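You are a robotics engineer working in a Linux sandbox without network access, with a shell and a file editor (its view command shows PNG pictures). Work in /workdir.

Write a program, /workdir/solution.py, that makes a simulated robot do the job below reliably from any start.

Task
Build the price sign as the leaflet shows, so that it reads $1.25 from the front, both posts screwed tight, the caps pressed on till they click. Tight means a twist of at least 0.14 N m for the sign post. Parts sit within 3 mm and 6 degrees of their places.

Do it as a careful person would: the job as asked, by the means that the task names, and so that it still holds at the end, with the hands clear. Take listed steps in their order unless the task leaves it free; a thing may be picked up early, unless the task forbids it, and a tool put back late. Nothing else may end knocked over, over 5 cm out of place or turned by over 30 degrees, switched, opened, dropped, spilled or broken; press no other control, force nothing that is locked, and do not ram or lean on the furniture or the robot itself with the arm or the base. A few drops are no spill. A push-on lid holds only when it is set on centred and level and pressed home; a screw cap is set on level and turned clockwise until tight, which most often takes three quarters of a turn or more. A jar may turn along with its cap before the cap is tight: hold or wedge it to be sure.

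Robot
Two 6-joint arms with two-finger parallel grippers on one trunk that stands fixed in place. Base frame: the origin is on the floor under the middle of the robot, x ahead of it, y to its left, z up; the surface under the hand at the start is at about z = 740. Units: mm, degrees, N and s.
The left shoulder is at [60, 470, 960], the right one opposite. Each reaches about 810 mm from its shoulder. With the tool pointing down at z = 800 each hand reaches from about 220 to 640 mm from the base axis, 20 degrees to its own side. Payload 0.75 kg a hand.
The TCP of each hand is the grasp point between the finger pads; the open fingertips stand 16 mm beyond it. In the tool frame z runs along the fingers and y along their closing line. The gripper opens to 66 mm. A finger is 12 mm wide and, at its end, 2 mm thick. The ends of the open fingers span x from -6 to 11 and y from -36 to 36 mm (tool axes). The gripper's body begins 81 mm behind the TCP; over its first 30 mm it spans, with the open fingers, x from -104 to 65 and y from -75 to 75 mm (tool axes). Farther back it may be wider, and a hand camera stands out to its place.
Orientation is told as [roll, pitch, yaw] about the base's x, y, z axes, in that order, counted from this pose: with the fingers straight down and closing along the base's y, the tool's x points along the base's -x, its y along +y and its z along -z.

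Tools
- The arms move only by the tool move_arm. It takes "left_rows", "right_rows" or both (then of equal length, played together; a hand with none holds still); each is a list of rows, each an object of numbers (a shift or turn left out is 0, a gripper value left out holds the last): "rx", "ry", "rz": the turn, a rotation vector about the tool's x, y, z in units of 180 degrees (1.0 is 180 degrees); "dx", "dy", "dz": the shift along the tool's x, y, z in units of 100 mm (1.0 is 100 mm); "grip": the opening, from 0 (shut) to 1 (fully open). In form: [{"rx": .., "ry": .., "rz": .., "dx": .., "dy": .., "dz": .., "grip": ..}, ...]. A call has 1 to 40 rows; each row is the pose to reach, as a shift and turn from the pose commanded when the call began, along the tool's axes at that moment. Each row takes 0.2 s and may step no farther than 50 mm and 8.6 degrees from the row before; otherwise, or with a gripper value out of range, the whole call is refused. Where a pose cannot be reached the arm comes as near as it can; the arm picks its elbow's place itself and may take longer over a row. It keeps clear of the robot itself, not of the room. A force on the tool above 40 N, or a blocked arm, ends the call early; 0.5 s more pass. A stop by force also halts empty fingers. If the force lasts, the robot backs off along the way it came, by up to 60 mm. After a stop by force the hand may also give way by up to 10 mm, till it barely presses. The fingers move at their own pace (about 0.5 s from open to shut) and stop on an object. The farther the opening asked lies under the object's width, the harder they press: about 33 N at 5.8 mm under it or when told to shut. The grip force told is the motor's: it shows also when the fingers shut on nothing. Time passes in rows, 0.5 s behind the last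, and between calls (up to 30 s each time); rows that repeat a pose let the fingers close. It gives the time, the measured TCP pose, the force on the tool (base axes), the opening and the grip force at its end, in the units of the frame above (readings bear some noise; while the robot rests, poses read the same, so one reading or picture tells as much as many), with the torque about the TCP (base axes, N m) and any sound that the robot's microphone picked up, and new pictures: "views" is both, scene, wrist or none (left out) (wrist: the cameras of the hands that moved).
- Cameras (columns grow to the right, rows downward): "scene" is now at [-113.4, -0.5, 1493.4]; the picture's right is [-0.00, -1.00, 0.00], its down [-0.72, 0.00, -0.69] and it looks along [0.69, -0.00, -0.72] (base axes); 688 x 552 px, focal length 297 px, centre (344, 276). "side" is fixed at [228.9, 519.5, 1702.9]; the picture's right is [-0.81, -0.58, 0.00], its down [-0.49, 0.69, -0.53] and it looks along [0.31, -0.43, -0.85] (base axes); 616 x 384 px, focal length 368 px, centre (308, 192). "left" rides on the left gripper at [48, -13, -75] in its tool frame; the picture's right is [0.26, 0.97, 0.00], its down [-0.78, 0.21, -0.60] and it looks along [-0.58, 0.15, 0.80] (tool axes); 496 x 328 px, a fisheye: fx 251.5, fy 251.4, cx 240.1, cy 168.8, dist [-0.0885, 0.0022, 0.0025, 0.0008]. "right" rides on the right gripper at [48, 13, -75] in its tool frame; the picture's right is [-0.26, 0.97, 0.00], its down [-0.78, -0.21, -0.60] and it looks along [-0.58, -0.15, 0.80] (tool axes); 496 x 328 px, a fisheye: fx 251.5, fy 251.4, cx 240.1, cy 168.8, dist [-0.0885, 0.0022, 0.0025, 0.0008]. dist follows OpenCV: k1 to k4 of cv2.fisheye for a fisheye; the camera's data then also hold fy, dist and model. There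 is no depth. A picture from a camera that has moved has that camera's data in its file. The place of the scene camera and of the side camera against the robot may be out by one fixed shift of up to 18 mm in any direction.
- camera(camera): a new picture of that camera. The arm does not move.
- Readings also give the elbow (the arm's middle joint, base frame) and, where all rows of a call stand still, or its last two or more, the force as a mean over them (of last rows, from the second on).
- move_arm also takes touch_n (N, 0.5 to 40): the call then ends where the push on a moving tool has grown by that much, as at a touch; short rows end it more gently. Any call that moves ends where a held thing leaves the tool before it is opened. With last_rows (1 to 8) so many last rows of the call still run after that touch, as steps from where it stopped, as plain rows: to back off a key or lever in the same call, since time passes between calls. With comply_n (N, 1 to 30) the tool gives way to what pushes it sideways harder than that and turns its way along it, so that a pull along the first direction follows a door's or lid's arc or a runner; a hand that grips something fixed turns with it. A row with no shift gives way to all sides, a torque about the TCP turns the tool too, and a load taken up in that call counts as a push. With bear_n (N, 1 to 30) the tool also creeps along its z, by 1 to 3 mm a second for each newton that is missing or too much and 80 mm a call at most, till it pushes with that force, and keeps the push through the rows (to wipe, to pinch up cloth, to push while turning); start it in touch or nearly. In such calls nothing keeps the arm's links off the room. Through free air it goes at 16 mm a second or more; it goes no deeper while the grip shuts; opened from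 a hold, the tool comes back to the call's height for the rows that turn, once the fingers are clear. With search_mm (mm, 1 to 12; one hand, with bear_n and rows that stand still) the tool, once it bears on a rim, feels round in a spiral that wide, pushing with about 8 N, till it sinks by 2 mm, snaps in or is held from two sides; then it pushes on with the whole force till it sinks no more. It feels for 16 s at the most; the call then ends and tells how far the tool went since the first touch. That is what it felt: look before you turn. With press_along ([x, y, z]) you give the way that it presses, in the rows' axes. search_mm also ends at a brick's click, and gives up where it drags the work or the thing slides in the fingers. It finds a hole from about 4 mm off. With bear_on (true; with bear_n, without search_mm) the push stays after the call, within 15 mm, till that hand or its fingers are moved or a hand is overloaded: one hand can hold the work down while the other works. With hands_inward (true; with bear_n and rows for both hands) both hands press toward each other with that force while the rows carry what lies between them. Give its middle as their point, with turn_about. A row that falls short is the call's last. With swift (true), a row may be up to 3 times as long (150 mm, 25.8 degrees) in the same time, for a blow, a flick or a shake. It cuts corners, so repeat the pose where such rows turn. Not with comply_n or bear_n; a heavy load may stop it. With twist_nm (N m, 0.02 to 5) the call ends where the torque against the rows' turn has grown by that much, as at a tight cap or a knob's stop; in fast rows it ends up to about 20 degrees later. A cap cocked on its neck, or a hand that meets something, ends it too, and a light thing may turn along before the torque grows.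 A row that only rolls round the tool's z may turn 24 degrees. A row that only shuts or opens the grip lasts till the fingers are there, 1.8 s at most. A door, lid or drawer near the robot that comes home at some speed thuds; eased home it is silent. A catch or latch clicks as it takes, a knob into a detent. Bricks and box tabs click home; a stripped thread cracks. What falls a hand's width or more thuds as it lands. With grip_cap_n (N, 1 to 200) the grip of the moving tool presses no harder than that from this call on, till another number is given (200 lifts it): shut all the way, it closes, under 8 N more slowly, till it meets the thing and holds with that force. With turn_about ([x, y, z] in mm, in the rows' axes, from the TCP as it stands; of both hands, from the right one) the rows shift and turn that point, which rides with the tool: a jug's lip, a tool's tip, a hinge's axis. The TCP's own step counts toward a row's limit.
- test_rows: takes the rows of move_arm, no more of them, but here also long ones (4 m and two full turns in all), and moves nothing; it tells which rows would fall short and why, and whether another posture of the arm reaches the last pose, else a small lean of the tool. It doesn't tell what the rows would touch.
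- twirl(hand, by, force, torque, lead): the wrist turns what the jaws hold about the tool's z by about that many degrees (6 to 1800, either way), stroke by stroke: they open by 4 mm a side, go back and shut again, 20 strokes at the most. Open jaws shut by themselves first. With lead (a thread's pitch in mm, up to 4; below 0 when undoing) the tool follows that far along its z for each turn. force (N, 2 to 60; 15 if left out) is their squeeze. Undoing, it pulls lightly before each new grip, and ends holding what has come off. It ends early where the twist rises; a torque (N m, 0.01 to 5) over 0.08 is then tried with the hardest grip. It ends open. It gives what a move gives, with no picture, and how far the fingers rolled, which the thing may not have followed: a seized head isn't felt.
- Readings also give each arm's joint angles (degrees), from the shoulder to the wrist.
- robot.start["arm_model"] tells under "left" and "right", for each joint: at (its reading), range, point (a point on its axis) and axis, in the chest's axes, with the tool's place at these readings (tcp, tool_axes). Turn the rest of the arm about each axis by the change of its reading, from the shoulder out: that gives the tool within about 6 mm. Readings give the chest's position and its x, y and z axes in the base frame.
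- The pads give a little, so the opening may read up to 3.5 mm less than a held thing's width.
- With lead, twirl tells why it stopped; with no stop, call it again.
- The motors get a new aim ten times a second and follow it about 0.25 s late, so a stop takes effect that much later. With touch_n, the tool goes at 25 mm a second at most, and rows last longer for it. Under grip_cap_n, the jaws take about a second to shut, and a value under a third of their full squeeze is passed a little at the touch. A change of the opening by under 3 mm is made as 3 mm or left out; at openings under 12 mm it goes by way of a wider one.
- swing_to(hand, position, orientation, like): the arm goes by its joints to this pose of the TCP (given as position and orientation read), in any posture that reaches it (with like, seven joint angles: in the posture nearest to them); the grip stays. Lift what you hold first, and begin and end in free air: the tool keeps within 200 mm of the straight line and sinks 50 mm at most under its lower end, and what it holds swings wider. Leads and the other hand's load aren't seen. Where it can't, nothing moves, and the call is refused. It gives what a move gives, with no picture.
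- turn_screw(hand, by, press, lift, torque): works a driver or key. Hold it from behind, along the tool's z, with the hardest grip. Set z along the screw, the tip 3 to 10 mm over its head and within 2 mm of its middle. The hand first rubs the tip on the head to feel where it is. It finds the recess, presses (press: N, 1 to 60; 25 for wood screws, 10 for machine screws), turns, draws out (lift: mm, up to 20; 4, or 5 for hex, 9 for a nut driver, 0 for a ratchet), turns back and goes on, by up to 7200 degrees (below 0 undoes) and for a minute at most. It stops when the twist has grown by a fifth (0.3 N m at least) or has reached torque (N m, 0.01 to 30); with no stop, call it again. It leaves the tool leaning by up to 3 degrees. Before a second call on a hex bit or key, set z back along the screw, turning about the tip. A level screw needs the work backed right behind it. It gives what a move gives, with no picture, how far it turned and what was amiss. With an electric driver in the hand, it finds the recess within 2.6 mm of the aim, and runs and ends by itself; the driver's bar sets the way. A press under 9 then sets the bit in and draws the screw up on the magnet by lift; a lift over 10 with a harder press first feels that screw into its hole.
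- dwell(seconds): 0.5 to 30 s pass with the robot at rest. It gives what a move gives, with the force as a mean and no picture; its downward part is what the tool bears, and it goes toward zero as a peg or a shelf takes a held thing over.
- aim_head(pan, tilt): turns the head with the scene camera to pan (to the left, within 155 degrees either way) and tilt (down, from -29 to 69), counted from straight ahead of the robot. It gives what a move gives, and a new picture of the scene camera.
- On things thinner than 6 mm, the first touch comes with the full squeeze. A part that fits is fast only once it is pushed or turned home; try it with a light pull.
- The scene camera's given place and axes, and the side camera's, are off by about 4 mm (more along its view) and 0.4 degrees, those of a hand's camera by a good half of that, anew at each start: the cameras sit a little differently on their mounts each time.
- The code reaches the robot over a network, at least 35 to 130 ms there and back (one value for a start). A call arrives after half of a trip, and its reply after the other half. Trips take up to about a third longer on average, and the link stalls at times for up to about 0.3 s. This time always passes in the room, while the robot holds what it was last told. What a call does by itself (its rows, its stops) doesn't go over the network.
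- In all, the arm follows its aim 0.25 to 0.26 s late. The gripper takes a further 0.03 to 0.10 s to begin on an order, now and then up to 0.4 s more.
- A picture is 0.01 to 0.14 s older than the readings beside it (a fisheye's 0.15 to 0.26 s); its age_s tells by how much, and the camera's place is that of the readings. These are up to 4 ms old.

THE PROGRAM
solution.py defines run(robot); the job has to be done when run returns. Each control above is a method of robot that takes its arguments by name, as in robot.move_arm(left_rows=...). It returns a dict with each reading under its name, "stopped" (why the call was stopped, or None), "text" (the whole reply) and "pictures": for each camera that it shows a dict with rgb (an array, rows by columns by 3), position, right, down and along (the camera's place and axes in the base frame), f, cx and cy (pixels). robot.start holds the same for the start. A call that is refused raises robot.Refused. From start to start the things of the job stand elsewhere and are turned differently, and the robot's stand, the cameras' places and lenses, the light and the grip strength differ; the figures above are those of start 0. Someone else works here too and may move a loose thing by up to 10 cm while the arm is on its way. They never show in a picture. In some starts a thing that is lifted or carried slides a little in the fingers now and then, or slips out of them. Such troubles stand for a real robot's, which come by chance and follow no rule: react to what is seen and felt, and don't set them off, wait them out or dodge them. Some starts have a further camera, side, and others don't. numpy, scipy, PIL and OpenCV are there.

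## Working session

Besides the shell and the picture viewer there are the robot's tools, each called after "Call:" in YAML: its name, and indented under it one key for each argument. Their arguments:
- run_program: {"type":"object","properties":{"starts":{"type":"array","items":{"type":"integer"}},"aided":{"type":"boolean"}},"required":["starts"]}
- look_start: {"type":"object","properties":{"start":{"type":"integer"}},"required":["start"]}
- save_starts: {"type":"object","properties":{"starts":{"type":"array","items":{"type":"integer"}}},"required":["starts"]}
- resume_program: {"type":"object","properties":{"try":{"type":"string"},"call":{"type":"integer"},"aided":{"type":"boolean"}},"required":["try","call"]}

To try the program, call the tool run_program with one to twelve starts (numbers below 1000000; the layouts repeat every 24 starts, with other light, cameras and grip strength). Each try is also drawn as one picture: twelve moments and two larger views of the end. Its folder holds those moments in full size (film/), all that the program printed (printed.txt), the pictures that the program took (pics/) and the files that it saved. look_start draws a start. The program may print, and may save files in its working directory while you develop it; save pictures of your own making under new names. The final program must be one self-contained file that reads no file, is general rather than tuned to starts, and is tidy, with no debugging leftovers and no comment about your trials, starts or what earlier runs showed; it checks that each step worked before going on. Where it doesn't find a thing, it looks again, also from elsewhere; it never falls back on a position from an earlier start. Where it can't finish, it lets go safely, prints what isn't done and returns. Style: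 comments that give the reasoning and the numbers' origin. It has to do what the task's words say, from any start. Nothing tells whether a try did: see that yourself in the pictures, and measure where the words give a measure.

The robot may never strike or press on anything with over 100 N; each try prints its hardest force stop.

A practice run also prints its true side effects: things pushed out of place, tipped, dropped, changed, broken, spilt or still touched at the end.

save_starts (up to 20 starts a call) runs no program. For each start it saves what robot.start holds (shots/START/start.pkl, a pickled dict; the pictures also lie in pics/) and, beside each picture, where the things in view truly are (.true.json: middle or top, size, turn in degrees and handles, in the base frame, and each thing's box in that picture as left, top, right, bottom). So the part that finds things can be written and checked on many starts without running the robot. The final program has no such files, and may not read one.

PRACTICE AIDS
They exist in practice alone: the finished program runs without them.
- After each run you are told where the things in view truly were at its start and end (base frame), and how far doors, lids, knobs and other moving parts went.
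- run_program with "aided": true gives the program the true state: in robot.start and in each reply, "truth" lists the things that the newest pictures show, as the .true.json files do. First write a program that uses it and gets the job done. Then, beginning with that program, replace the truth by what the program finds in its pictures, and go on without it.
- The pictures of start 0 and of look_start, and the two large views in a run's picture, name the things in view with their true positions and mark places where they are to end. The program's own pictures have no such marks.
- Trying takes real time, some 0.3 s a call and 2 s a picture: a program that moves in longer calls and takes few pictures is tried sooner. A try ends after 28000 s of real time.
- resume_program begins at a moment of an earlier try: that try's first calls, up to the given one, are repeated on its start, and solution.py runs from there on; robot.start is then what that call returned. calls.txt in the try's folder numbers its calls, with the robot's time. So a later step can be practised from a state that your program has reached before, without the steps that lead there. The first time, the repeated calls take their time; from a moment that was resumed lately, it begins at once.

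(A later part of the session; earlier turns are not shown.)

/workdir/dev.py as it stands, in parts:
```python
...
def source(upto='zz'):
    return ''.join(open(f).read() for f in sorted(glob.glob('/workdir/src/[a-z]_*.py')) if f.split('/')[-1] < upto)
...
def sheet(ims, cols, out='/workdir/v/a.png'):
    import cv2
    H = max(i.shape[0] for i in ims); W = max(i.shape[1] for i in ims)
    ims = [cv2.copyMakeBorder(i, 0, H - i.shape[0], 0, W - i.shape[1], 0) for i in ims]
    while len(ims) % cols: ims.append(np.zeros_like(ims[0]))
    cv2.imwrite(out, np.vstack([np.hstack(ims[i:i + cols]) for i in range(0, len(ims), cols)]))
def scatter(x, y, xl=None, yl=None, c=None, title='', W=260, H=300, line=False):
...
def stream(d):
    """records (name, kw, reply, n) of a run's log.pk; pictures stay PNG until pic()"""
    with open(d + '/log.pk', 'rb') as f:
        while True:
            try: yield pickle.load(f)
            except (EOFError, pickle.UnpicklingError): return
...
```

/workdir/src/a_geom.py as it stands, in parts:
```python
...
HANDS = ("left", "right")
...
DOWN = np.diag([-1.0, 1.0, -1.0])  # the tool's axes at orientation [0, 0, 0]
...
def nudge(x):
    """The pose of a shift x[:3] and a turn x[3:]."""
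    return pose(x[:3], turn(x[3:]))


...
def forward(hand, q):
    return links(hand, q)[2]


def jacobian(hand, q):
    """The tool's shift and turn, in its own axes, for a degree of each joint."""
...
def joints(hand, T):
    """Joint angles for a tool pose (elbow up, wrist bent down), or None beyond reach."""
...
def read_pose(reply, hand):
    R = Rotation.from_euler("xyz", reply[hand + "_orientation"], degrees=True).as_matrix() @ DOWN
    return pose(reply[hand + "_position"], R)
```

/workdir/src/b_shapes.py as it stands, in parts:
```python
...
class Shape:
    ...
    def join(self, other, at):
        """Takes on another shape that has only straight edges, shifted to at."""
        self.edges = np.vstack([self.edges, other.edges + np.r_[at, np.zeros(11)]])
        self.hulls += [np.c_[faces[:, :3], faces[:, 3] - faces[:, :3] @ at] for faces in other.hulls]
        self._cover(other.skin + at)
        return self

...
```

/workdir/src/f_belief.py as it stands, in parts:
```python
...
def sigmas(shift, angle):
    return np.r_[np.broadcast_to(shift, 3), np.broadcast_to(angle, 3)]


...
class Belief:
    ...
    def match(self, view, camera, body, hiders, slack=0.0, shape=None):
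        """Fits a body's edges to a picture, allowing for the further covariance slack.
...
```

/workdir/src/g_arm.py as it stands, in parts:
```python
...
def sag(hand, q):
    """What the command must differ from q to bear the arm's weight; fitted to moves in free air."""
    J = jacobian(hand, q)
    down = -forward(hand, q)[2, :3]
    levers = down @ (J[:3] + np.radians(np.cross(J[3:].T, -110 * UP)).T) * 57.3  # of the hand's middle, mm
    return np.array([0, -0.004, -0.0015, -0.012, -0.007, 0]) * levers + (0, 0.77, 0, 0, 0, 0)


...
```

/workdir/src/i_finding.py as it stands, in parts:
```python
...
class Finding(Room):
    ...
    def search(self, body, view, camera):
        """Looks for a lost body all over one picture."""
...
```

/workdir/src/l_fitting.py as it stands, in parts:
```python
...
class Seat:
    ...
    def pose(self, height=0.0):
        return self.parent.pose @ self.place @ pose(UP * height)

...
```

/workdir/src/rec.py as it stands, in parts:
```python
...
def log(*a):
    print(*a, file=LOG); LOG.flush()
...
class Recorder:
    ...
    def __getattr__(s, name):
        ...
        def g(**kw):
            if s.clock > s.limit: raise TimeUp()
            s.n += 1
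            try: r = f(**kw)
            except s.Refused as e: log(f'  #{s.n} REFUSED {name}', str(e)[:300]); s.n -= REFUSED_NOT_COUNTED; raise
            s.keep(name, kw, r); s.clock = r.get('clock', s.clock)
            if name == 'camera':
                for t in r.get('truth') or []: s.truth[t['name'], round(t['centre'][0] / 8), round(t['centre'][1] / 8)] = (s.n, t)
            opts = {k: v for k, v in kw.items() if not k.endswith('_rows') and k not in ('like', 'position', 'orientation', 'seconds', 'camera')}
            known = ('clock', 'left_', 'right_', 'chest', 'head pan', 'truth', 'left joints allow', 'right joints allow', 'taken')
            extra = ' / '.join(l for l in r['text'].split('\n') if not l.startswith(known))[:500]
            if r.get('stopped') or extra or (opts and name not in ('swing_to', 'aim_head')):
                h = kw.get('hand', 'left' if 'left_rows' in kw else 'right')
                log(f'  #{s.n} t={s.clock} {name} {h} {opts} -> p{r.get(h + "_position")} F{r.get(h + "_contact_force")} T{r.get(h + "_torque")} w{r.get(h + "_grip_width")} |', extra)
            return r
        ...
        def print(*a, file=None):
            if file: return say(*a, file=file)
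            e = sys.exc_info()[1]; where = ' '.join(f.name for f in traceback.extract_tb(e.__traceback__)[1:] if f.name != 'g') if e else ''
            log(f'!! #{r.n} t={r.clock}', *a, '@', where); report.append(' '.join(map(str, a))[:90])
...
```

```bash
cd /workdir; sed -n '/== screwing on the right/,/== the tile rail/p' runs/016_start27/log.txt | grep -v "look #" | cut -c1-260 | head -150
```

```text
== screwing on the right post #134 t=191.8 cpu=26
 >take #134 t=191.8 ('left', 'post', array([-1.  ,  1.73, 93.  ]), 300, 0, 'est [575.8 281.4 812.9] true@134 [580.0, 288.0, 813.0] yaw 58.0 tilt 0')
  #135 t=196.2 move_arm left {} -> p[581.8, 286.1, 938.3] F[18.7, -6.9, 1.3] T[0.13, 0.11, 0.0] w66.0 | stops so far: 1
  #136 t=197.3 dwell right {} -> p[264.0, -432.6, 1039.1] F[2.1, -0.5, 0.3] T[0.01, 0.01, 0.03] w66.0 | stops so far: 1
  #138 t=199.3 move_arm left {} -> p[581.0, 286.1, 917.0] F[15.3, -6.2, 1.2] T[0.01, 0.24, -0.03] w39.1 | stops so far: 1
  #139 t=200.4 dwell right {} -> p[264.0, -432.6, 1039.1] F[2.1, 0.2, 0.4] T[0.03, -0.03, 0.01] w66.0 | stops so far: 1
  #141 t=202.0 move_arm left {} -> p[578.8, 286.2, 907.5] F[0.7, -1.1, 2.2] T[0.06, 0.04, 0.02] w39.1 | stops so far: 1
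  #142 t=203.0 move_arm left {} -> p[579.5, 285.8, 910.5] F[-9.0, 2.5, -1.5] T[-0.03, -0.07, 0.03] w39.1 | stops so far: 1
  #143 t=205.6 move_arm left {} -> p[579.4, 284.6, 835.4] F[1.6, -0.2, 4.0] T[0.02, 0.2, 0.0] w39.1 | stops so far: 1
  #144 t=206.4 move_arm left {} -> p[579.8, 284.4, 832.4] F[3.5, -0.8, 3.3] T[0.12, 0.2, -0.02] w39.1 | stops so far: 1
  #145 t=207.2 move_arm left {} -> p[577.0, 285.6, 831.1] F[-7.4, 2.9, 1.4] T[-0.03, -0.17, 0.01] w39.1 | stops so far: 1
  #146 t=208.4 move_arm left {} -> p[577.5, 285.8, 830.6] F[5.6, -2.1, 3.4] T[0.13, 0.19, 0.01] w11.7 | stops so far: 1
 <clasp #146 t=208.4 ('post', 11.7, 33.0)
  #147 t=210.0 move_arm left {} -> p[578.9, 285.7, 852.1] F[2.3, -0.5, -5.5] T[-0.09, -0.2, 0.04] w11.7 | stops so far: 1
  #148 t=211.0 dwell right {} -> p[263.9, -432.8, 1039.2] F[0.5, 0.5, 1.1] T[0.03, -0.04, -0.01] w66.0 | stops so far: 1
 <take #149 t=211.0 (11.7, '[-1.35 -0.13 -3.46 -0.65 -0.58 -0.01]')
  #150 t=218.9 move_arm left {} -> p[458.7, 82.5, 883.6] F[0.6, -0.7, 2.8] T[0.1, 0.21, 0.02] w11.7 | stops so far: 1
  #151 t=253.3 move_arm right {} -> p[433.4, -4.3, 835.1] F[-4.2, -4.7, 4.0] T[0.11, -0.03, 0.2] w66.0 | stops so far: 1
 <watch #151 t=253.3 (array([-26.3 , -90.11,  67.94]), array([ 0.22,  0.86, -0.46]))
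  #152 t=254.4 dwell right {} -> p[433.2, -4.3, 834.0] F[-6.5, -6.7, 3.5] T[0.19, 0.05, 0.06] w66.0 | stops so far: 1
  #155 t=256.8 move_arm left {} -> p[461.1, 80.4, 872.2] F[-11.6, 11.6, -1.4] T[-0.2, -0.1, 0.03] w11.5 | stops so far: 1
 >enter #155 t=256.8 left post 13.8 5
  #156 t=257.9 dwell right {} -> p[433.6, -4.0, 834.1] F[-5.0, -4.7, 3.4] T[0.17, 0.05, 0.02] w66.0 | stops so far: 1
     check_hold #158 [-0.12 1.18 21.50 0.45 0.28 0.00] sd [0.16 0.22 0.20] F [-11.3, 10.8, -0.7] w 11.5
  #159 t=260.1 move_arm left {} -> p[461.5, 80.2, 870.4] F[-11.6, 10.5, -0.7] T[-0.15, -0.03, 0.04] w11.5 | stops so far: 1
     slide #159 [-0.23 1.11 19.61 0.37 0.23 -0.10] sd  F [-11.6, 10.5, -0.7] w 11.5
  #160 t=260.9 move_arm left {} -> p[462.4, 80.4, 867.9] F[-12.0, 12.0, -0.6] T[-0.15, -0.18, 0.0] w11.5 | stops so far: 1
     slide #160 [-0.72 0.06 17.23 -0.12 -0.05 0.31] sd  F [-12.0, 12.0, -0.6] w 11.5
  #161 t=261.7 move_arm left {} -> p[461.9, 81.8, 863.1] F[14.1, -14.1, -2.9] T[0.03, 0.15, 0.03] w11.5 | stops so far: 1
     slide #161 [-0.07 -1.65 12.47 -0.34 -0.08 -0.02] sd  F [14.1, -14.1, -2.9] w 11.5
  #162 t=262.7 move_arm left {} -> p[462.2, 80.9, 861.8] F[13.4, -12.5, -2.0] T[0.19, 0.09, -0.02] w11.5 | stops so far: 1
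     slide #162 [-0.93 -0.31 11.10 -0.05 0.21 -0.35] sd  F [13.4, -12.5, -2.0] w 11.5
  #163 t=263.8 dwell right {} -> p[434.2, -3.4, 834.4] F[-3.7, -3.8, 1.9] T[0.11, 0.05, 0.06] w66.0 | stops so far: 1
     check_hold #165 [-0.20 0.81 10.68 0.40 0.20 -0.29] sd [0.15 0.21 0.20] F [11.5, -10.9, -2.7] w 11.5
  #166 t=266.3 move_arm left {} -> p[462.9, 80.2, 855.5] F[-13.3, 11.3, -1.8] T[-0.05, -0.06, 0.02] w11.5 | stops so far: 1
  #167 t=269.9 move_arm left {'twist_nm': 0.1} -> p[463.7, 80.9, 853.2] F[-7.1, 6.9, -0.8] T[0.15, 0.09, 0.0] w11.7 | stops so far: 1
 <roll #167 t=269.9 (-164, np.float64(-163.2), None, array([461.96,  75.58, 851.21]), 11.7)
 >relax #167 t=269.9 ('left', array([  43.49,   48.69,   52.91,    1.31,   77.8 , -163.18]), 'F', [-7.1, 6.9, -0.8], 'T', [0.15, 0.09, 0.0], 'w', 11.7)
  #168 t=270.7 move_arm left {} -> p[463.6, 80.9, 853.3] F[-8.4, 7.5, -5.2] T[-0.45, -0.11, -0.02] w11.7 | stops so far: 1
  #169 t=271.9 move_arm left {} -> p[463.8, 80.8, 853.5] F[-1.8, 1.2, -3.2] T[0.08, -0.01, -0.03] w38.6 | stops so far: 1
  #170 t=275.5 move_arm left {} -> p[463.3, 80.9, 854.9] F[-5.7, 6.8, -2.2] T[-0.2, -0.1, -0.03] w38.6 | stops so far: 1
 <roll #170 t=275.5 (160, np.float64(159.7), None, array([461.52,  75.8 , 852.94]), 38.6)
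  #171 t=276.6 dwell right {} -> p[434.1, -3.4, 833.5] F[-1.6, -1.3, 1.5] T[0.04, 0.01, -0.01] w66.0 | stops so far: 1
  #174 t=278.9 move_arm left {} -> p[459.0, 81.5, 855.4] F[14.1, -13.1, -1.8] T[0.18, 0.1, 0.0] w38.6 | stops so far: 1
  #175 t=279.7 move_arm left {} -> p[458.9, 81.9, 854.4] F[14.4, -12.9, -1.3] T[0.19, 0.13, -0.03] w38.6 | stops so far: 1
  #176 t=280.9 move_arm left {} -> p[461.4, 83.9, 854.6] F[11.3, -9.7, -0.3] T[-0.09, -0.06, 0.04] w11.5 | stops so far: 1
 <clasp #176 t=280.9 ('post', 11.5, 32.8)
 >relax #176 t=280.9 ('left', array([ 43.13,  46.34,  57.12,   2.19,  74.55, 159.35]), 'F', [11.3, -9.7, -0.3], 'T', [-0.09, -0.06, 0.04], 'w', 11.5)
  #177 t=281.7 move_arm left {} -> p[461.4, 83.8, 854.4] F[9.2, -8.3, 0.2] T[0.24, 0.28, -0.01] w11.5 | stops so far: 1
  #178 t=282.9 move_arm left {} -> p[461.8, 83.4, 854.5] F[9.1, -9.7, -0.2] T[0.17, 0.13, -0.06] w38.6 | stops so far: 1
  #179 t=283.6 move_arm left {} -> p[461.3, 83.9, 856.1] F[-7.2, 6.3, -1.7] T[-0.14, -0.13, 0.01] w38.6 | stops so far: 1
 <roll #179 t=283.6 (160, np.float64(159.8), None, array([459.58,  78.97, 853.88]), 38.6)
  #180 t=284.7 dwell right {} -> p[433.9, -3.0, 832.9] F[0.0, -0.7, 1.1] T[0.02, 0.0, 0.02] w66.0 | stops so far: 1
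  #183 t=286.9 move_arm left {} -> p[458.6, 83.0, 854.1] F[8.7, -7.7, 0.9] T[0.18, 0.09, 0.01] w38.6 | stops so far: 1
  #184 t=287.7 move_arm left {} -> p[460.6, 81.0, 860.2] F[-6.6, 6.5, -1.3] T[-0.1, -0.21, -0.03] w38.6 | stops so far: 1
  #185 t=288.9 move_arm left {} -> p[462.1, 81.6, 860.7] F[3.7, -1.7, -0.1] T[0.05, 0.23, 0.01] w11.7 | stops so far: 1
 <clasp #185 t=288.9 ('post', 11.7, 32.8)
 >relax #185 t=288.9 ('left', array([ 43.37,  46.32,  55.97,   1.83,  75.49, 159.53]), 'F', [3.7, -1.7, -0.1], 'T', [0.05, 0.23, 0.01], 'w', 11.7)
  #186 t=289.7 move_arm left {} -> p[462.1, 81.7, 860.7] F[-5.9, 5.7, -5.6] T[-0.32, -0.21, 0.05] w11.7 | stops so far: 1
  #187 t=290.9 move_arm left {} -> p[463.0, 80.7, 860.7] F[10.1, -8.7, -0.4] T[0.19, 0.12, -0.04] w38.6 | stops so far: 1
  #188 t=291.7 move_arm left {} -> p[461.8, 81.8, 861.2] F[-6.6, 6.1, -2.5] T[-0.16, -0.13, 0.0] w38.6 | stops so far: 1
 <roll #188 t=291.7 (160, np.float64(159.9), None, array([459.89,  76.99, 858.4 ]), 38.6)
  #189 t=292.8 dwell right {} -> p[434.0, -3.1, 832.6] F[0.2, 0.0, 1.1] T[0.03, -0.01, 0.05] w66.0 | stops so far: 1
  #192 t=295.0 move_arm left {} -> p[461.9, 79.9, 855.7] F[-7.5, 6.9, 2.1] T[0.21, 0.08, 0.0] w38.6 | stops so far: 1
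  #193 t=295.8 move_arm left {} -> p[459.8, 81.9, 851.6] F[3.5, -3.7, 1.8] T[0.02, 0.0, 0.0] w38.6 | stops so far: 1
  #194 t=297.0 move_arm left {} -> p[461.3, 83.1, 851.3] F[0.7, -0.5, 3.1] T[0.05, -0.07, 0.03] w11.7 | stops so far: 1
 <clasp #194 t=297.0 ('post', 11.7, 32.8)
  #195 t=301.4 move_arm left {'twist_nm': 0.1} -> p[460.3, 83.8, 850.3] F[-9.2, 8.2, 0.2] T[-0.27, -0.19, 0.04] w11.7 | stops so far: 1
 <roll #195 t=301.4 (-164, np.float64(-163.5), None, array([458.55,  78.96, 847.69]), 11.7)
 >relax #195 t=301.4 ('left', array([  43.25,   47.37,   56.01,    2.08,   75.7 , -163.45]), 'F', [-9.2, 8.2, 0.2], 'T', [-0.27, -0.19, 0.04], 'w', 11.7)
  #196 t=302.2 move_arm left {} -> p[460.5, 83.7, 850.4] F[0.7, -0.5, 0.0] T[0.2, 0.2, 0.04] w11.7 | stops so far: 1
  #197 t=303.4 move_arm left {} -> p[460.8, 83.4, 850.5] F[4.5, -4.6, 0.3] T[0.15, 0.13, 0.0] w38.6 | stops so far: 1
  #198 t=307.0 move_arm left {} -> p[461.0, 83.3, 850.8] F[6.1, -6.2, 0.3] T[0.16, 0.12, 0.02] w38.6 | stops so far: 1
 <roll #198 t=307.0 (160, np.float64(159.7), None, array([459.21,  78.74, 848.18]), 38.6)
  #199 t=308.0 dwell right {} -> p[433.4, -3.2, 832.0] F[0.2, 0.3, 0.7] T[-0.04, 0.02, 0.03] w66.0 | stops so far: 1
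  #202 t=310.1 move_arm left {} -> p[461.9, 82.8, 854.5] F[12.1, -11.6, -2.6] T[0.18, 0.1, -0.05] w38.6 | stops so far: 1
  #203 t=310.9 move_arm left {} -> p[460.9, 83.5, 853.6] F[13.2, -13.2, -1.5] T[0.2, 0.12, -0.03] w38.6 | stops so far: 1
  #204 t=312.1 move_arm left {} -> p[461.1, 84.6, 853.6] F[-1.7, 2.0, -4.2] T[-0.22, -0.21, -0.01] w11.7 | stops so far: 1
 <clasp #204 t=312.1 ('post', 11.7, 33.1)
  #205 t=317.3 move_arm left {'twist_nm': 0.1} -> p[462.2, 88.6, 852.8] F[8.8, -6.1, -0.6] T[-0.02, 0.14, 0.05] w11.7 | stops so far: 1
 <roll #205 t=317.3 (-164, np.float64(-163.9), None, array([460.6 ,  83.58, 850.23]), 11.7)
 >relax #205 t=317.3 ('left', array([  42.78,   46.47,   57.21,    2.  ,   75.12, -163.92]), 'F', [8.8, -6.1, -0.6], 'T', [-0.02, 0.14, 0.05], 'w', 11.7)
  #206 t=318.1 move_arm left {} -> p[462.2, 88.6, 852.6] F[9.4, -9.2, -0.3] T[0.2, 0.2, 0.01] w11.7 | stops so far: 1
  #207 t=319.3 move_arm left {} -> p[462.6, 88.3, 852.7] F[9.3, -9.1, -1.0] T[0.19, 0.12, 0.05] w38.9 | stops so far: 1
  #208 t=322.9 move_arm left {} -> p[462.1, 89.1, 852.3] F[-4.1, 3.6, -2.8] T[-0.21, -0.12, 0.04] w38.9 | stops so far: 1
 <roll #208 t=322.9 (160, np.float64(159.8), None, array([460.47,  84.39, 849.75]), 38.9)
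  #209 t=324.0 dwell right {} -> p[433.2, -3.2, 831.7] F[-0.7, -0.7, 0.6] T[-0.01, -0.05, 0.02] w66.0 | stops so far: 1
  #212 t=326.4 move_arm left {} -> p[462.4, 87.6, 853.5] F[13.6, -13.0, -2.3] T[0.18, 0.13, -0.05] w38.9 | stops so far: 1
  #213 t=327.2 move_arm left {} -> p[462.6, 88.1, 853.2] F[-9.4, 8.8, 0.6] T[-0.05, 0.01, 0.01] w38.9 | stops so far: 1
  #214 t=328.4 move_arm left {} -> p[463.3, 88.5, 853.1] F[-11.7, 8.7, 0.1] T[-0.21, -0.24, -0.01] w11.5 | stops so far: 1
 <clasp #214 t=328.4 ('post', 11.5, 33.2)
  #215 t=333.2 move_arm left {'twist_nm': 0.1} -> p[463.3, 87.9, 851.9] F[5.7, -4.6, 7.2] T[0.22, 0.22, 0.01] w11.7 | stops so far: 1
 <roll #215 t=333.2 (-164, np.float64(-163.0), None, array([462.13,  83.25, 849.27]), 11.7)
 >relax #215 t=333.2 ('left', array([  42.82,   46.69,   56.98,    1.83,   74.95, -163.05]), 'F', [5.7, -4.6, 7.2], 'T', [0.22, 0.22, 0.01], 'w', 11.7)
  #216 t=334.0 move_arm left {} -> p[463.0, 88.0, 852.1] F[1.5, -1.5, -2.7] T[-0.08, 0.28, -0.03] w11.7 | stops so far: 1
  #217 t=335.1 move_arm left {} -> p[463.6, 87.7, 851.7] F[4.8, -4.2, -1.3] T[0.12, 0.07, 0.01] w38.6 | stops so far: 1
  #218 t=338.8 move_arm left {} -> p[463.2, 87.0, 853.8] F[-2.2, 0.8, -1.6] T[0.02, -0.06, 0.02] w38.6 | stops so far: 1
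 <roll #218 t=338.8 (160, np.float64(159.6), None, array([462.  ,  82.68, 851.15]), 38.6)
  #219 t=339.8 dwell right {} -> p[433.1, -3.2, 831.5] F[-0.5, -0.1, 0.2] T[-0.06, -0.06, -0.05] w66.0 | stops so far: 1
  #222 t=341.6 move_arm left {} -> p[464.1, 89.2, 852.4] F[14.5, -12.0, -2.6] T[0.13, 0.21, 0.0] w38.6 | stops so far: 1
  #223 t=342.4 move_arm left {} -> p[464.6, 89.7, 852.2] F[14.3, -12.9, -1.9] T[0.19, 0.13, -0.05] w38.6 | stops so far: 1
  #224 t=343.6 move_arm left {} -> p[463.3, 88.6, 852.4] F[8.3, -7.7, -1.2] T[0.04, 0.01, -0.04] w11.5 | stops so far: 1
 <clasp #224 t=343.6 ('post', 11.5, 32.8)
  #225 t=347.5 move_arm left {'twist_nm': 0.1} -> p[463.4, 90.3, 851.9] F[-1.9, 1.3, 0.3] T[0.16, 0.15, -0.08] w11.7 | stops so far: 1 / stopped in row 13 (left hand): the torque grew by the amount asked; the commanded pose is now the measured one
 >anchor #225 t=347.5 ('left', array([ 42.59,  46.06,  58.16,   1.96,  74.13, -77.8 ]))
  #226 t=348.3 swing_to left {'hand': 'left'} -> p[463.4, 90.3, 852.0] F[0.1, 0.8, -0.7] T[-0.02, 0.21, 0.03] w11.5 | stops so far: 1
 <anchor #226 t=348.3 [ 42.6   45.97  58.33   1.93  73.96 -77.58]
 <roll #226 t=348.3 (-164, np.float64(-77.6), 'stopped in row 13 (left hand): the torque grew by the amount asked; the commanded pose is now the measured one', array([462.87,  85.32, 849.3 ]), 11.5)
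 >relax #226 t=348.3 ('left', array([ 42.6 ,  45.97,  58.33,   1.93,  73.96, -77.58]), 'F', [0.1, 0.8, -0.7], 'T', [-0.02, 0.21, 0.03], 'w', 11.5)
  #227 t=349.1 move_arm left {} -> p[463.4, 90.3, 852.0] F[-1.3, 0.4, 0.6] T[-0.27, -0.03, 0.07] w11.5 | stops so far: 1
  #228 t=350.3 move_arm left {} -> p[464.6, 91.1, 851.9] F[9.5, -9.0, -0.3] T[0.21, 0.11, 0.02] w38.6 | stops so far: 1
  #229 t=352.3 move_arm left {} -> p[463.5, 92.7, 931.7] F[1.1, -1.8, -6.5] T[-0.11, -0.18, 0.01] w38.6 | stops so far: 1
== screwing on the left post #229 t=352.3 cpu=72
 >take #229 t=352.3 ('left', 'post', array([-2., -0., 93.]), 0, 0, 'est [575.3 343.1 812.8] true@221 [577.0, 350.0, 813.0] yaw 68.0 tilt 0')
  #230 t=357.2 move_arm left {} -> p[578.8, 352.1, 938.1] F[1.0, -0.2, 3.3] T[0.1, 0.16, -0.01] w65.5 | stops so far: 1
  #231 t=358.3 dwell right {} -> p[433.3, -2.9, 831.4] F[-0.6, -0.2, -0.8] T[-0.01, 0.01, -0.01] w66.0 | stops so far: 1
  #233 t=360.0 move_arm left {} -> p[577.5, 350.3, 910.7] F[1.3, -0.2, 3.5] T[0.01, 0.24, 0.0] w38.6 | stops so far: 1
  #234 t=361.1 dwell right {} -> p[433.2, -2.9, 831.3] F[0.3, 0.4, -0.7] T[0.0, 0.0, 0.0] w66.0 | stops so far: 1
  #236 t=364.0 move_arm left {} -> p[578.3, 349.9, 832.2] F[2.2, 0.0, 2.4] T[0.01, 0.19, -0.01] w38.6 | stops so far: 1
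  #237 t=365.6 move_arm left {} -> p[577.5, 349.3, 831.6] F[0.0, 0.0, 6.0] T[0.15, 0.21, -0.03] w11.7 | stops so far: 1
 <clasp #237 t=365.6 ('post', 11.7, 33.2)
  #238 t=367.2 move_arm left {} -> p[576.7, 349.9, 855.7] F[2.4, 0.5, -7.7] T[-0.12, -0.19, 0.0] w11.5 | stops so far: 1
  #239 t=368.2 dwell right {} -> p[433.2, -2.9, 831.3] F[-0.2, 0.0, 1.4] T[-0.01, -0.01, -0.01] w66.0 | stops so far: 1
 <take #240 t=368.2 (11.5, '[-1.24 0.16 0.08 -0.04 0.39 0.01]')
  #241 t=373.6 move_arm left {} -> p[265.8, 196.8, 881.0] F[1.5, -1.6, 3.4] T[0.19, 0.05, -0.01] w11.5 | stops so far: 1
  #242 t=376.0 move_arm right {} -> p[268.8, 76.1, 871.0] F[2.8, 3.6, -4.6] T[-0.02, 0.03, 0.19] w66.0 | stops so far: 1
 <watch #242 t=376.0 (array([   0.22, -122.23,  103.95]), array([ 0.  ,  0.77, -0.64]))
  #243 t=377.1 dwell right {} -> p[269.2, 76.4, 872.0] F[3.8, 5.6, -5.3] T[-0.07, 0.09, 0.2] w66.0 | stops so far: 1
  #246 t=378.9 move_arm left {} -> p[264.3, 195.3, 870.0] F[1.3, -1.3, 3.4] T[0.19, 0.1, -0.07] w11.5 | stops so far: 1
 >enter #246 t=378.9 left post 13.8 5
  #247 t=380.0 dwell right {} -> p[269.2, 77.1, 873.2] F[2.4, 3.1, -4.2] T[0.0, 0.02, 0.06] w66.0 | stops so far: 1
     check_hold #249 [0.99 1.34 18.71 0.23 -0.29 0.19] sd [0.27 0.18 0.25] F [1.0, -1.1, 3.0] w 11.5
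  #250 t=381.7 move_arm left {} -> p[264.3, 195.3, 869.3] F[-1.3, 1.1, 2.4] T[0.13, 0.12, 0.04] w11.5 | stops so far: 1
     slide #250 [0.73 1.12 18.29 0.14 -0.20 -0.10] sd  F [-1.3, 1.1, 2.4] w 11.5
  #251 t=382.5 move_arm left {} -> p[265.2, 194.2, 868.2] F[2.2, -1.9, 1.3] T[0.15, 0.11, 0.05] w11.5 | stops so far: 1
     slide #251 [-1.35 0.28 17.13 -0.07 0.29 -0.22] sd  F [2.2, -1.9, 1.3] w 11.5
  #252 t=383.3 move_arm left {} -> p[265.0, 194.7, 867.2] F[-1.2, 0.8, 1.6] T[-0.12, -0.12, 0.0] w11.5 | stops so far: 1
     slide #252 [-0.50 0.32 16.15 -0.07 0.09 0.21] sd  F [-1.2, 0.8, 1.6] w 11.5
  #253 t=384.7 move_arm left {} -> p[264.2, 196.1, 859.5] F[1.6, -1.6, 3.6] T[0.18, 0.06, 0.02] w11.5 | stops so far: 1
     slide #253 [1.59 1.03 8.47 0.08 -0.20 -0.21] sd  F [1.6, -1.6, 3.6] w 11.5
  #254 t=385.8 dwell right {} -> p[269.8, 77.7, 875.2] F[1.1, 3.2, -4.1] T[0.01, 0.02, 0.05] w66.0 | stops so far: 1
     check_hold #256 [0.63 0.47 8.27 -0.17 0.38 -0.22] sd [0.26 0.17 0.24] F [0.8, -1.4, 2.5] w 11.5
  #257 t=387.5 move_arm left {} -> p[265.0, 196.5, 854.2] F[-2.9, 4.8, 0.3] T[0.14, 0.04, 0.02] w11.5 | stops so far: 1
  #258 t=392.0 move_arm left {'twist_nm': 0.1} -> p[264.9, 196.1, 853.4] F[-2.5, 3.8, -2.0] T[-0.13, -0.01, 0.14] w11.7 | stops so far: 1
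 <roll #258 t=392.0 (-164, np.float64(-163.2), None, array([264.78, 191.72, 852.75]), 11.7)
 >relax #258 t=392.0 ('left', array([  52.52,    9.96,  119.84,    1.53,   49.94, -163.17]), 'F', [-2.5, 3.8, -2.0], 'T', [-0.13, -0.01, 0.14], 'w', 11.7)
  #259 t=392.9 move_arm left {} -> p[264.9, 196.2, 853.4] F[0.0, -0.7, -3.7] T[-0.21, -0.22, -0.02] w11.7 | stops so far: 1
  #260 t=394.1 move_arm left {} -> p[265.1, 196.4, 853.5] F[2.6, -3.2, -1.4] T[0.14, 0.18, 0.03] w38.6 | stops so far: 1
  #261 t=397.7 move_arm left {} -> p[264.8, 195.9, 853.7] F[4.1, -4.3, -1.3] T[0.19, 0.13, 0.03] w38.6 | stops so far: 1
 <roll #261 t=397.7 (160, np.float64(159.7), None, array([264.72, 191.85, 853.05]), 38.6)
```

```bash
cd /workdir; sed -i "s/'left joints allow', 'right joints allow', 'taken')/'left joints allow', 'right joints allow', 'taken', 'stops so far')/" src/rec.py; cat > lg.py <<'E'
# lg.py run start from [to] [-l looks] [-m moves] [-xREGEX drop] [-kREGEX keep]
import sys,re,glob
a=[x for x in sys.argv[1:] if x[0]!='-']; o=[x for x in sys.argv[1:] if x[0]=='-']
on=False
for l in open(f'runs/{int(a[0]):03d}_start{a[1]}/log.txt'):
    l=l.rstrip()
    if l.startswith('=='):
        if on and (len(a)<4 or a[3] in l): break
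        on=on or a[2] in l
    if not on: continue
    l=re.sub(r'stops so far: \d+( / )?','',l); l=re.sub(r'np\.float64|array|\'','',l); l=re.sub(r' +',' ',l).replace('; the commanded pose is now the measured one','').replace('( ','(').replace('[ ','[').replace(' ,',',')
    if re.match(r' #\d+ .* (\{\}|\{hand: \w+\}) .*\|\s*$',l) and '-m' not in o: continue
    if 'look #' in l and '-l' not in o: continue
    if re.match(r' [<>](relax|anchor)',l) and '-r' not in o: continue
    if any(x[1]=='x' and re.search(x[2:],l) for x in o): continue
    if any(x[1]=='k' for x in o) and not any(x[1]=='k' and re.search(x[2:],l) for x in o): continue
    print(l[:230])
E
python lg.py 16 27 "tightening the right" "the tile rail" -r -x'anchor'; for s in 24 25 30 32; do echo $s; python lg.py 16 $s "tightening the right" "the tile rail" -k'twist_nm.: 0.22|twist_nm: 0.22|!!|foot_grip'; done
```

```text
== tightening the right post #308 t=461.9 cpu=79
 <foot_grip #308 t=461.9 (left, 105, 45, est [460.6 87.3 828.5] true@301 [465.0, 96.0, 829.0] yaw 134.0 tilt 0, {post: 1532})
 <clasp #319 t=476.7 ("posts foot", 24.8, 33.2)
 #320 t=481.7 move_arm left {twist_nm: 0.22} -> p[464.2, 89.2, 789.6] F[-14.7, 4.7, 2.2] T[-0.1, -0.08, 0.4] w23.0 | 
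 >relax #320 t=481.7 (left, ([28.13, 56.81, 62.7, 49.63, 72.57, -112.46]), F, [-14.7, 4.7, 2.2], T, [-0.1, -0.08, 0.4], w, 23.0)
 <foot_grip #323 t=485.7 (left, 105, 45, est [462.2 88. 828.7] true@314 [465.0, 96.0, 829.0] yaw 134.0 tilt 0, {post: 1532})
 <clasp #333 t=500.9 ("posts foot", 24.8, 33.2)
 #334 t=507.2 move_arm left {twist_nm: 0.22} -> p[462.8, 88.3, 787.0] F[-13.1, 3.2, 1.7] T[-0.17, -0.16, 0.36] w22.3 | 
 >relax #334 t=507.2 (left, ([28.4, 56.9, 62.86, 49.31, 72.17, -113.58]), F, [-13.1, 3.2, 1.7], T, [-0.17, -0.16, 0.36], w, 22.3)
 <foot_grip #337 t=511.2 (left, 105, 45, est [462.1 87.8 828.8] true@329 [465.0, 96.0, 829.0] yaw 125.0 tilt 0, {post: 1532})
 <clasp #348 t=526.4 ("posts foot", 24.8, 33.1)
 #349 t=533.4 move_arm left {twist_nm: 0.22} -> p[464.3, 89.7, 789.5] F[-15.3, 4.9, 3.1] T[-0.03, -0.14, 0.37] w23.2 | 
 >relax #349 t=533.4 (left, ([27.99, 57.08, 62.38, 49.84, 73.06, -113.27]), F, [-15.3, 4.9, 3.1], T, [-0.03, -0.14, 0.37], w, 23.2)
 <clasp #364 t=562.2 (post, 11.5, 32.6)
 #365 t=563.2 move_arm left {twist_nm: 0.1} -> p[462.8, 93.6, 851.3] F[-0.8, 0.7, -0.3] T[-0.07, -0.12, -0.03] w11.7 | stopped in row 3 (left hand): the torque grew by the amount asked
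 <roll #366 t=564.0 (-164, (150.9), stopped in row 3 (left hand): the torque grew by the amount asked, ([461.9, 89.18, 848.95]), 11.5)
 >relax #366 t=564.0 (left, ([42.3, 45.7, 58.95, 2.19, 74., 150.9 ]), F, [8.1, -6.4, 1.1], T, [0.09, 0.34, 0.09], w, 11.5)
!! #369 t=568.2 tightening the right post: the post does not get tight @ tighten
 >get_clear #369 t=568.2 []
 <foot_grip #372 t=569.3 (left, 285, 45, est [462.4 88.3 828.6] true@372 [465.0, 96.0, 829.0] yaw 125.0 tilt 0, {post: 1541})
 <clasp #383 t=585.7 ("posts foot", 25.1, 33.4)
 #384 t=588.4 move_arm left {twist_nm: 0.22} -> p[460.8, 96.4, 781.8] F[-2.3, 4.1, 0.1] T[-0.21, 0.08, -0.23] w24.8 | stopped in row 7 (left hand): the torque grew by the amount asked
 >relax #385 t=589.2 (left, ([57., 49.3, 77.95, -52.7, 56.55, 115.71]), F, [-3.1, 8.3, -0.2], T, [-0.24, -0.16, -0.26], w, 24.8)
== tightening the left post #388 t=593.2 cpu=87
 <foot_grip #388 t=593.2 (left, 135, 45, est [265.6 195.5 830.3] true@378 [268.0, 204.0, 829.0] yaw -177.0 tilt 0, {post: 1485})
 <clasp #399 t=612.6 ("posts foot", 24.6, 32.6)
 #400 t=614.4 move_arm left {twist_nm: 0.22} -> p[270.0, 201.6, 784.4] F[2.0, 0.6, 1.2] T[-0.05, 0.1, -0.1] w24.6 | stopped in row 4 (left hand): the torque grew by the amount asked
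 >relax #401 t=615.2 (left, ([27.75, 28.76, 124.75, 59.97, 53.88, -144.94]), F, [-4.2, 1.0, -2.4], T, [-0.09, -0.31, 0.24], w, 24.6)
24
 <foot_grip #247 t=404.8 (left, 165, 45, est [483. 120.5 828.4] true@240 [474.0, 113.0, 829.0] yaw -131.0 tilt 0, {post: 1439})
 #260 t=430.3 move_arm left {twist_nm: 0.22} -> p[469.7, 110.7, 783.0] F[-13.7, 6.0, 1.9] T[-0.07, -0.2, 0.65] w24.6 |
 <foot_grip #263 t=434.9 (left, 165, 45, est [482.2 119.8 828.6] true@253 [474.0, 113.0, 829.0] yaw -131.0 tilt 0, {post: 1439})
 #274 t=458.6 move_arm left {twist_nm: 0.22} -> p[467.2, 107.7, 782.3] F[-12.1, 3.1, 1.6] T[-0.14, -0.18, 0.26] w22.9 |
 <foot_grip #277 t=463.1 (left, 165, 45, est [482.2 119.2 828.5] true@269 [474.0, 113.0, 829.0] yaw -158.0 tilt 0, {post: 1439})
 #287 t=478.4 move_arm left {twist_nm: 0.22} -> p[470.2, 107.6, 784.9] F[3.9, 0.0, 2.4] T[0.01, 0.2, -0.36] w24.8 | stopped in row 3 (left hand): the torque grew by the amount asked
 <foot_grip #291 t=483.4 (left, 105, 45, est [272.2 197.3 830.1] true@283 [264.0, 193.0, 829.0] yaw -128.0 tilt 0, {post: 1461})
 #304 t=507.1 move_arm left {twist_nm: 0.22} -> p[263.5, 195.7, 784.4] F[-7.2, 3.2, -0.4] T[-0.08, -0.24, 0.52] w24.8 |
 <foot_grip #307 t=511.6 (left, 105, 45, est [270.9 197.6 829. ] true@297 [264.0, 193.0, 829.0] yaw -128.0 tilt 0, {post: 1461})
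 #317 t=532.0 move_arm left {twist_nm: 0.22} -> p[256.0, 192.7, 784.9] F[3.1, -0.7, -0.1] T[0.09, 0.08, -0.24] w22.4 | stopped in row 15 (left hand): the torque grew by the amount asked
25
 <foot_grip #285 t=434.4 (left, 240, 52, est [445.3 88.6 829. ] true@277 [443.0, 82.0, 829.0] yaw -133.0 tilt 0, {post: 1444})
 #297 t=464.8 move_arm left {twist_nm: 0.22} -> p[456.8, 85.4, 787.6] F[1.8, -0.5, -0.6] T[0.03, -0.08, 0.03] w22.6 | stopped in row 18 (left hand): the torque grew by the amount asked
 <foot_grip #301 t=469.7 (left, 105, 45, est [245. 187.7 830. ] true@292 [243.0, 181.0, 829.0] yaw -111.0 tilt 0, {post: 1559})
 #311 t=494.5 move_arm left {twist_nm: 0.22} -> p[237.6, 182.2, 788.2] F[-8.3, 4.9, 0.4] T[0.03, -0.17, 0.28] w23.7 |
 <foot_grip #314 t=498.6 (left, 105, 45, est [243.5 190.1 828.9] true@307 [241.0, 183.0, 829.0] yaw -111.0 tilt 0, {post: 1559})
 #324 t=518.4 move_arm left {twist_nm: 0.22} -> p[239.6, 182.3, 789.6] F[-9.1, 4.0, 2.7] T[-0.04, -0.14, 0.49] w24.8 |
 <foot_grip #327 t=522.5 (left, 105, 45, est [243.6 190.3 828.8] true@320 [241.0, 183.0, 829.0] yaw -120.0 tilt 0, {post: 1559})
 #337 t=542.1 move_arm left {twist_nm: 0.22} -> p[239.8, 182.9, 787.4] F[-7.8, 2.7, 0.5] T[-0.12, -0.17, 0.39] w24.8 |
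!! #354 t=571.7 tightening the left post: the post does not get tight @ tighten
 <foot_grip #357 t=572.8 (left, 135, 45, est [243.1 191. 829.3] true@357 [240.0, 183.0, 829.0] yaw -120.0 tilt 0, {post: 1622})
 #367 t=595.5 move_arm left {twist_nm: 0.22} -> p[241.4, 182.4, 788.9] F[5.4, -1.6, 2.3] T[0.1, 0.23, -0.37] w24.8 | stopped in row 12 (left hand): the torque grew by the amount asked
30
 <foot_grip #220 t=340.5 (left, 165, 45, est [469.6 104.1 829.3] true@213 [471.0, 106.0, 829.0] yaw -133.0 tilt 0, {post: 1444})
 #231 t=362.0 move_arm left {twist_nm: 0.22} -> p[470.2, 100.3, 786.7] F[-11.1, 2.2, 0.3] T[-0.16, -0.18, 0.34] w22.8 |
 <foot_grip #234 t=366.0 (left, 165, 45, est [470.3 103.7 829. ] true@226 [471.0, 106.0, 829.0] yaw -133.0 tilt 0, {post: 1444})
 #246 t=390.1 move_arm left {twist_nm: 0.22} -> p[470.6, 100.9, 787.2] F[-11.7, 1.5, 1.7] T[-0.08, -0.12, 0.31] w23.1 |
 <foot_grip #249 t=394.1 (left, 165, 45, est [470.5 103.3 828.9] true@240 [471.0, 106.0, 829.0] yaw -141.0 tilt 0, {post: 1444})
 #261 t=415.8 move_arm left {twist_nm: 0.22} -> p[474.5, 108.5, 786.1] F[-9.6, 1.8, 0.6] T[0.03, -0.16, 0.67] w24.8 |
!! #279 t=444.2 tightening the right post: the post does not get tight @ tighten
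 <foot_grip #282 t=445.3 (left, 165, 45, est [469.6 104.7 829. ] true@282 [471.0, 106.0, 829.0] yaw -141.0 tilt 0, {post: 1453})
 #293 t=466.8 move_arm left {twist_nm: 0.22} -> p[474.9, 105.0, 786.6] F[2.9, -0.4, 0.5] T[-0.15, 0.26, -0.24] w24.7 | stopped in row 3 (left hand): the torque grew by the amount asked
 <foot_grip #297 t=471.5 (left, 135, 45, est [269.9 206.1 828.9] true@288 [271.0, 207.0, 829.0] yaw -116.0 tilt 0, {post: 1507})
 #308 t=493.9 move_arm left {twist_nm: 0.22} -> p[271.0, 204.8, 785.3] F[-9.1, 4.3, 3.1] T[-0.07, -0.21, 0.49] w24.7 |
 <foot_grip #311 t=497.8 (left, 135, 45, est [269.1 205.5 829.1] true@303 [271.0, 207.0, 829.0] yaw -116.0 tilt 0, {post: 1507})
 #321 t=517.2 move_arm left {twist_nm: 0.22} -> p[274.5, 206.4, 785.7] F[3.3, -2.1, -0.4] T[0.05, 0.11, -0.25] w24.8 | stopped in row 17 (left hand): the torque grew by the amount asked
32
 <foot_grip #358 t=511.9 (left, 255, 45, est [446.9 79.1 832. ] true@350 [445.0, 85.0, 833.0] yaw -106.0 tilt 0, {post: 324})
 #371 t=540.9 move_arm left {twist_nm: 0.22} -> p[437.7, 77.5, 787.1] F[7.6, -11.9, -2.9] T[0.24, -0.12, 0.18] w25.2 |
 <foot_grip #374 t=545.0 (left, 135, 45, est [445.8 81.7 832.3] true@365 [444.0, 85.0, 833.0] yaw -107.0 tilt 0, {post: 324})
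 #385 t=565.8 move_arm left {twist_nm: 0.22} -> p[441.4, 83.9, 785.1] F[-11.5, 7.9, 4.4] T[-0.05, -0.14, 0.15] w24.9 |
 <foot_grip #388 t=569.9 (left, 135, 45, est [445. 79.8 832.3] true@380 [444.0, 86.0, 833.0] yaw -147.0 tilt 0, {post: 324})
 #398 t=588.2 move_arm left {twist_nm: 0.22} -> p[441.1, 83.6, 784.1] F[-10.0, 3.3, 2.0] T[-0.16, -0.1, 0.21] w24.9 |
!! #445 t=662.0 tightening the right post: the post does not get tight @ tighten
 <foot_grip #449 t=665.0 (left, 165, 45, est [448.8 89. 828.8] true@449 [448.0, 94.0, 829.0] yaw -126.0 tilt 0, {post: 1310})
 #461 t=689.7 move_arm left {twist_nm: 0.22} -> p[444.2, 91.9, 779.7] F[8.3, -2.6, 0.6] T[0.09, 0.24, -0.44] w24.6 | stopped in row 13 (left hand): the torque grew by the amount asked
 <foot_grip #465 t=694.7 (left, 105, 45, est [256.7 204.1 829.3] true@455 [254.0, 207.0, 829.0] yaw -103.0 tilt 0, {post: 1460})
 #477 t=713.0 move_arm left {twist_nm: 0.22} -> p[251.2, 207.5, 780.2] F[5.8, -0.4, 1.9] T[0.16, 0.19, -0.42] w24.9 | stopped in row 9 (left hand): the torque grew by the amount asked
```

```bash
cd /workdir; cat > t34.py <<'E'
from dev import *; exec(source())
out={}
for d in sorted(glob.glob('runs/016_*')):
    cmd={h:None for h in HANDS}; q={}; M=[]; clock=0
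    for name,kw,r,n in stream(d):
        if name=='note' or 'left_position' not in r: continue
        new={h:joints(h,read_pose(r,h)) for h in HANDS}
        if name=='swing_to':
            h=kw['hand']; cmd[h]=pose(kw['position'],Rotation.from_euler('xyz',kw['orientation'],degrees=True).as_matrix()@DOWN.T)
        for h in HANDS:
            rows=kw.get(h+'_rows') if name=='move_arm' else None
            if cmd[h] is None or new[h] is None or q.get(h) is None: continue
            Ts=[cmd[h]]+[cmd[h]@nudge(np.array([w[k] for k in("dx","dy","dz","rx","ry","rz")])*sigmas(100.,180.)) for w in rows or []]
            C=[joints(h,T) for T in Ts]
            if rows: cmd[h]=Ts[-1]
            if any(c is None for c in C) or r['stopped']: continue
            M.append(dict(n=n,h=h,q0=q[h],q1=new[h],C=np.array(C),rows=len(rows or []),t0=clock,t1=r['clock'],w=r[h+'_grip_width'],F=np.array(r[h+'_contact_force']),T=np.array(r[h+'_torque']),opt={k:v for k,v in kw.items() if 'rows' not in k},grip=rows[0].get('grip') if rows else None))
        q=new; clock=r['clock']
    out[int(d.split('start')[1])]=M
pickle.dump(out,open('mv16.pkl','wb'))
E
python t34.py; cat > t35.py <<'E'
from dev import *; exec(source())
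D=pickle.load(open('mv16.pkl','rb')); ims=[]
for s in (27,24,32):
  M=[m for m in D[s] if m['h']=='left' and m['rows'] and m['w']>36]
  for j in range(6):
    dq=np.array([m['q1'][j]-m['q0'][j] for m in M]); lag=np.array([(m['C'][-1]-m['q1']-sag('left',m['q1']))[j] for m in M])
    r=np.array([m['q1'][1] for m in M])
    ims.append(scatter(np.sign(dq)*np.log10(1+np.abs(dq)/0.05),lag,(-3.5,3.5),(-2,2) if j in(1,2) else (-.8,.8),c=r,title=f'{s} q{j}',W=250,H=280))
sheet(ims,6)
E
python t35.py
```

```text
(no output)
```

View /workdir/v/a.png

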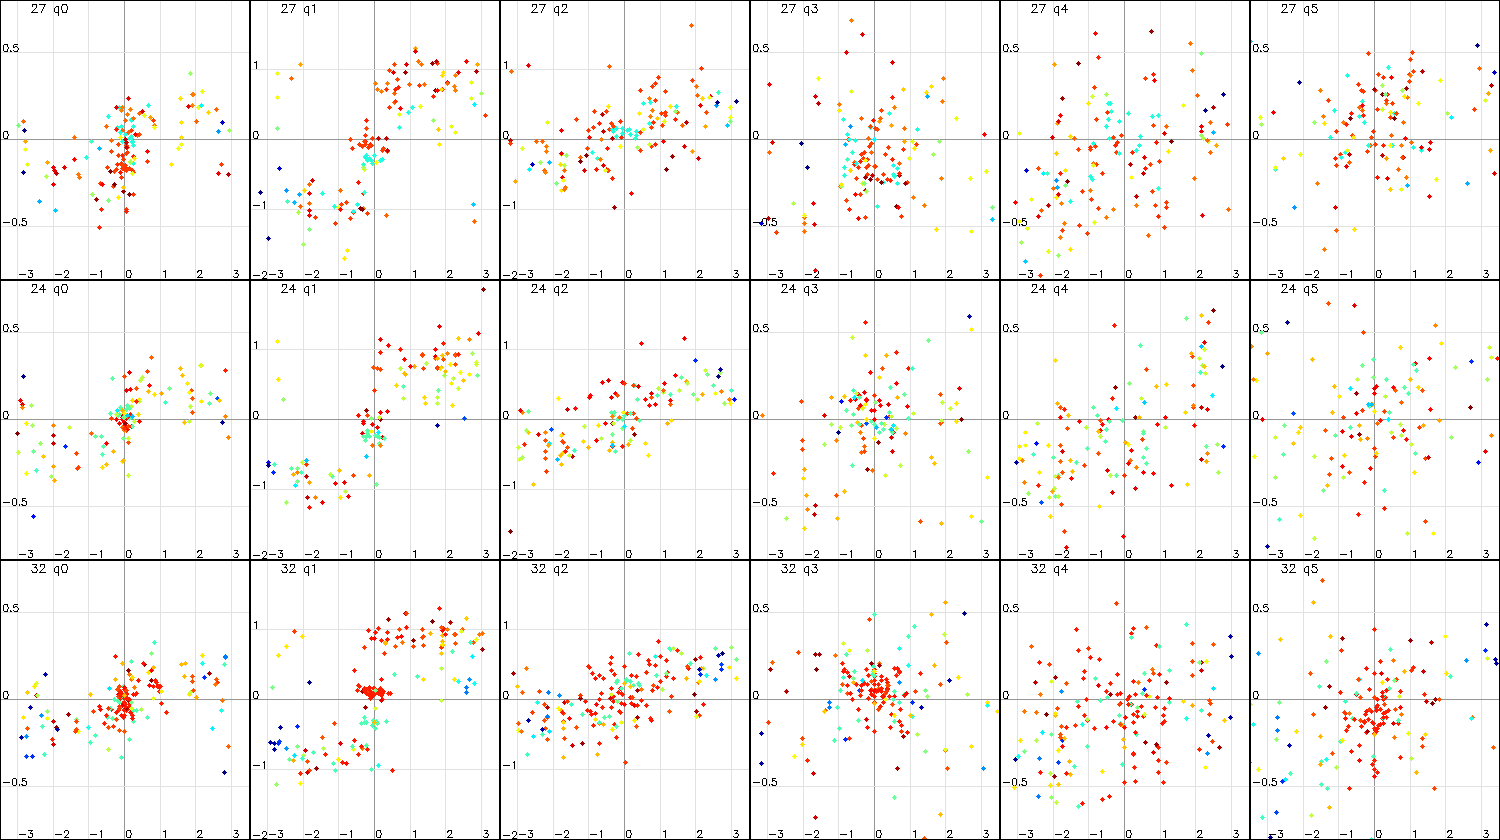

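```bash
cd /workdir; cat > st.py <<'E'
# st.py run: tries per entry, troubles, step times
import sys,re,glob,collections
import numpy as np
T=collections.defaultdict(list); dur=collections.defaultdict(list)
for d in sorted(glob.glob(f'runs/{int(sys.argv[1]):03d}_*')):
    s=d.split('start')[1]; cur=None; last=None
    for l in open(d+'/log.txt'):
        m=re.match(r' >enter #\d+ t=\S+ \w+ (.*) (\S+) \S+$',l)
        if m: cur=[s,0]; T[m[1]+' '+m[2][:4]].append(cur)
        if l.startswith('     check_hold'): cur[1]+=1
        m=re.match(r'== (.*) #\d+ t=(\S+)',l)
        if m:
            if last: dur[last[0]].append(float(m[2])-last[1])
            last=(m[1],float(m[2]))
for k,v in T.items(): print(k,len(v),'retries:',' '.join(f'{s}:{n//2}' for s,n in v if n!=2))
print('; '.join(f'{k[-14:]} {np.median(v):.0f}/{max(v):.0f}' for k,v in dur.items()))
E
python st.py 16; cat > t36.py <<'E'
from dev import *; exec(source())
D=pickle.load(open('mv16.pkl','rb')); ims=[]
def tau(m):
    R=forward(m['h'],m['q1'])[:3,:3]; J=jacobian(m['h'],m['q1'])
    return (m['F']@R)@J[:3]*0.0573+(m['T']@R)@J[3:]
for s in (27,24):
  M=[m for m in D[s] if m['h']=='left' and m['w']>36]
  t=np.array([tau(m) for m in M]); lag=np.array([(m['C'][-1]-m['q1']-sag('left',m['q1'])) for m in M]); rows=np.array([m['rows']>0 for m in M])
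  for j in range(6): ims.append(scatter(-t[:,j],lag[:,j],None,(-1.5,1.5) if j in(1,2) else (-.8,.8),c=rows,title=f'{s} q{j} lag vs tau',W=250,H=280))
  if s==27:
    for j in range(6):
        k=np.polyfit(t[:,j],lag[:,j],1); res=lag[:,j]-np.polyval(k,t[:,j]); print(j,k,res.std())
        ims.append(scatter(np.arange(110),res[60:170],None,(-.8,.8),c=rows[60:170],title='resid',W=250,H=280,line=True))
sheet(ims,6)
E
python t36.py
```

```text
post 13.8 24 retries: 41:2 47:2
tile rail 106. 12 retries: 
tile rail 74.0 12 retries: 
tile 14.0 47 retries: 25:3 27:2 27:2 30:3 30:2 32:2 32:2 34:2 34:2 36:5 41:3 41:10 45:2 45:4 47:2
point tile 14.0 11 retries: 45:6
grooved rail 32.0 11 retries: 34:10 34:10 41:2
cap 10.0 7 retries: 24:10 24:2 34:4 34:3 38:7
header card 11.0 3 retries: 24:2 38:0
ding the parts 57/75; e within reach 97/193; the right post 140/176;  the left post 110/124; the right post 81/183;  the left post 48/131; the tile rail 98/127; l within reach 35/43; the tile '$' 52/73; the tile '1' 44/92; the tile '.' 45/128; the tile '2' 43/118; the tile '5' 50/167; e grooved rail 64/275; the right cap 27/200; the left cap 80/81; he header card 64/64
0 [ 0.   -0.12] 0.1678357393310063
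1 [-0.26 -0.35] 0.6430637873687568
2 [-0.13  0.07] 0.25317546377096
3 [-0.12 -0.13] 0.22054354872485687
4 [ 0.02 -0.03] 0.32359809932992956
5 [1.02 0.18] 0.2769958559421693
```

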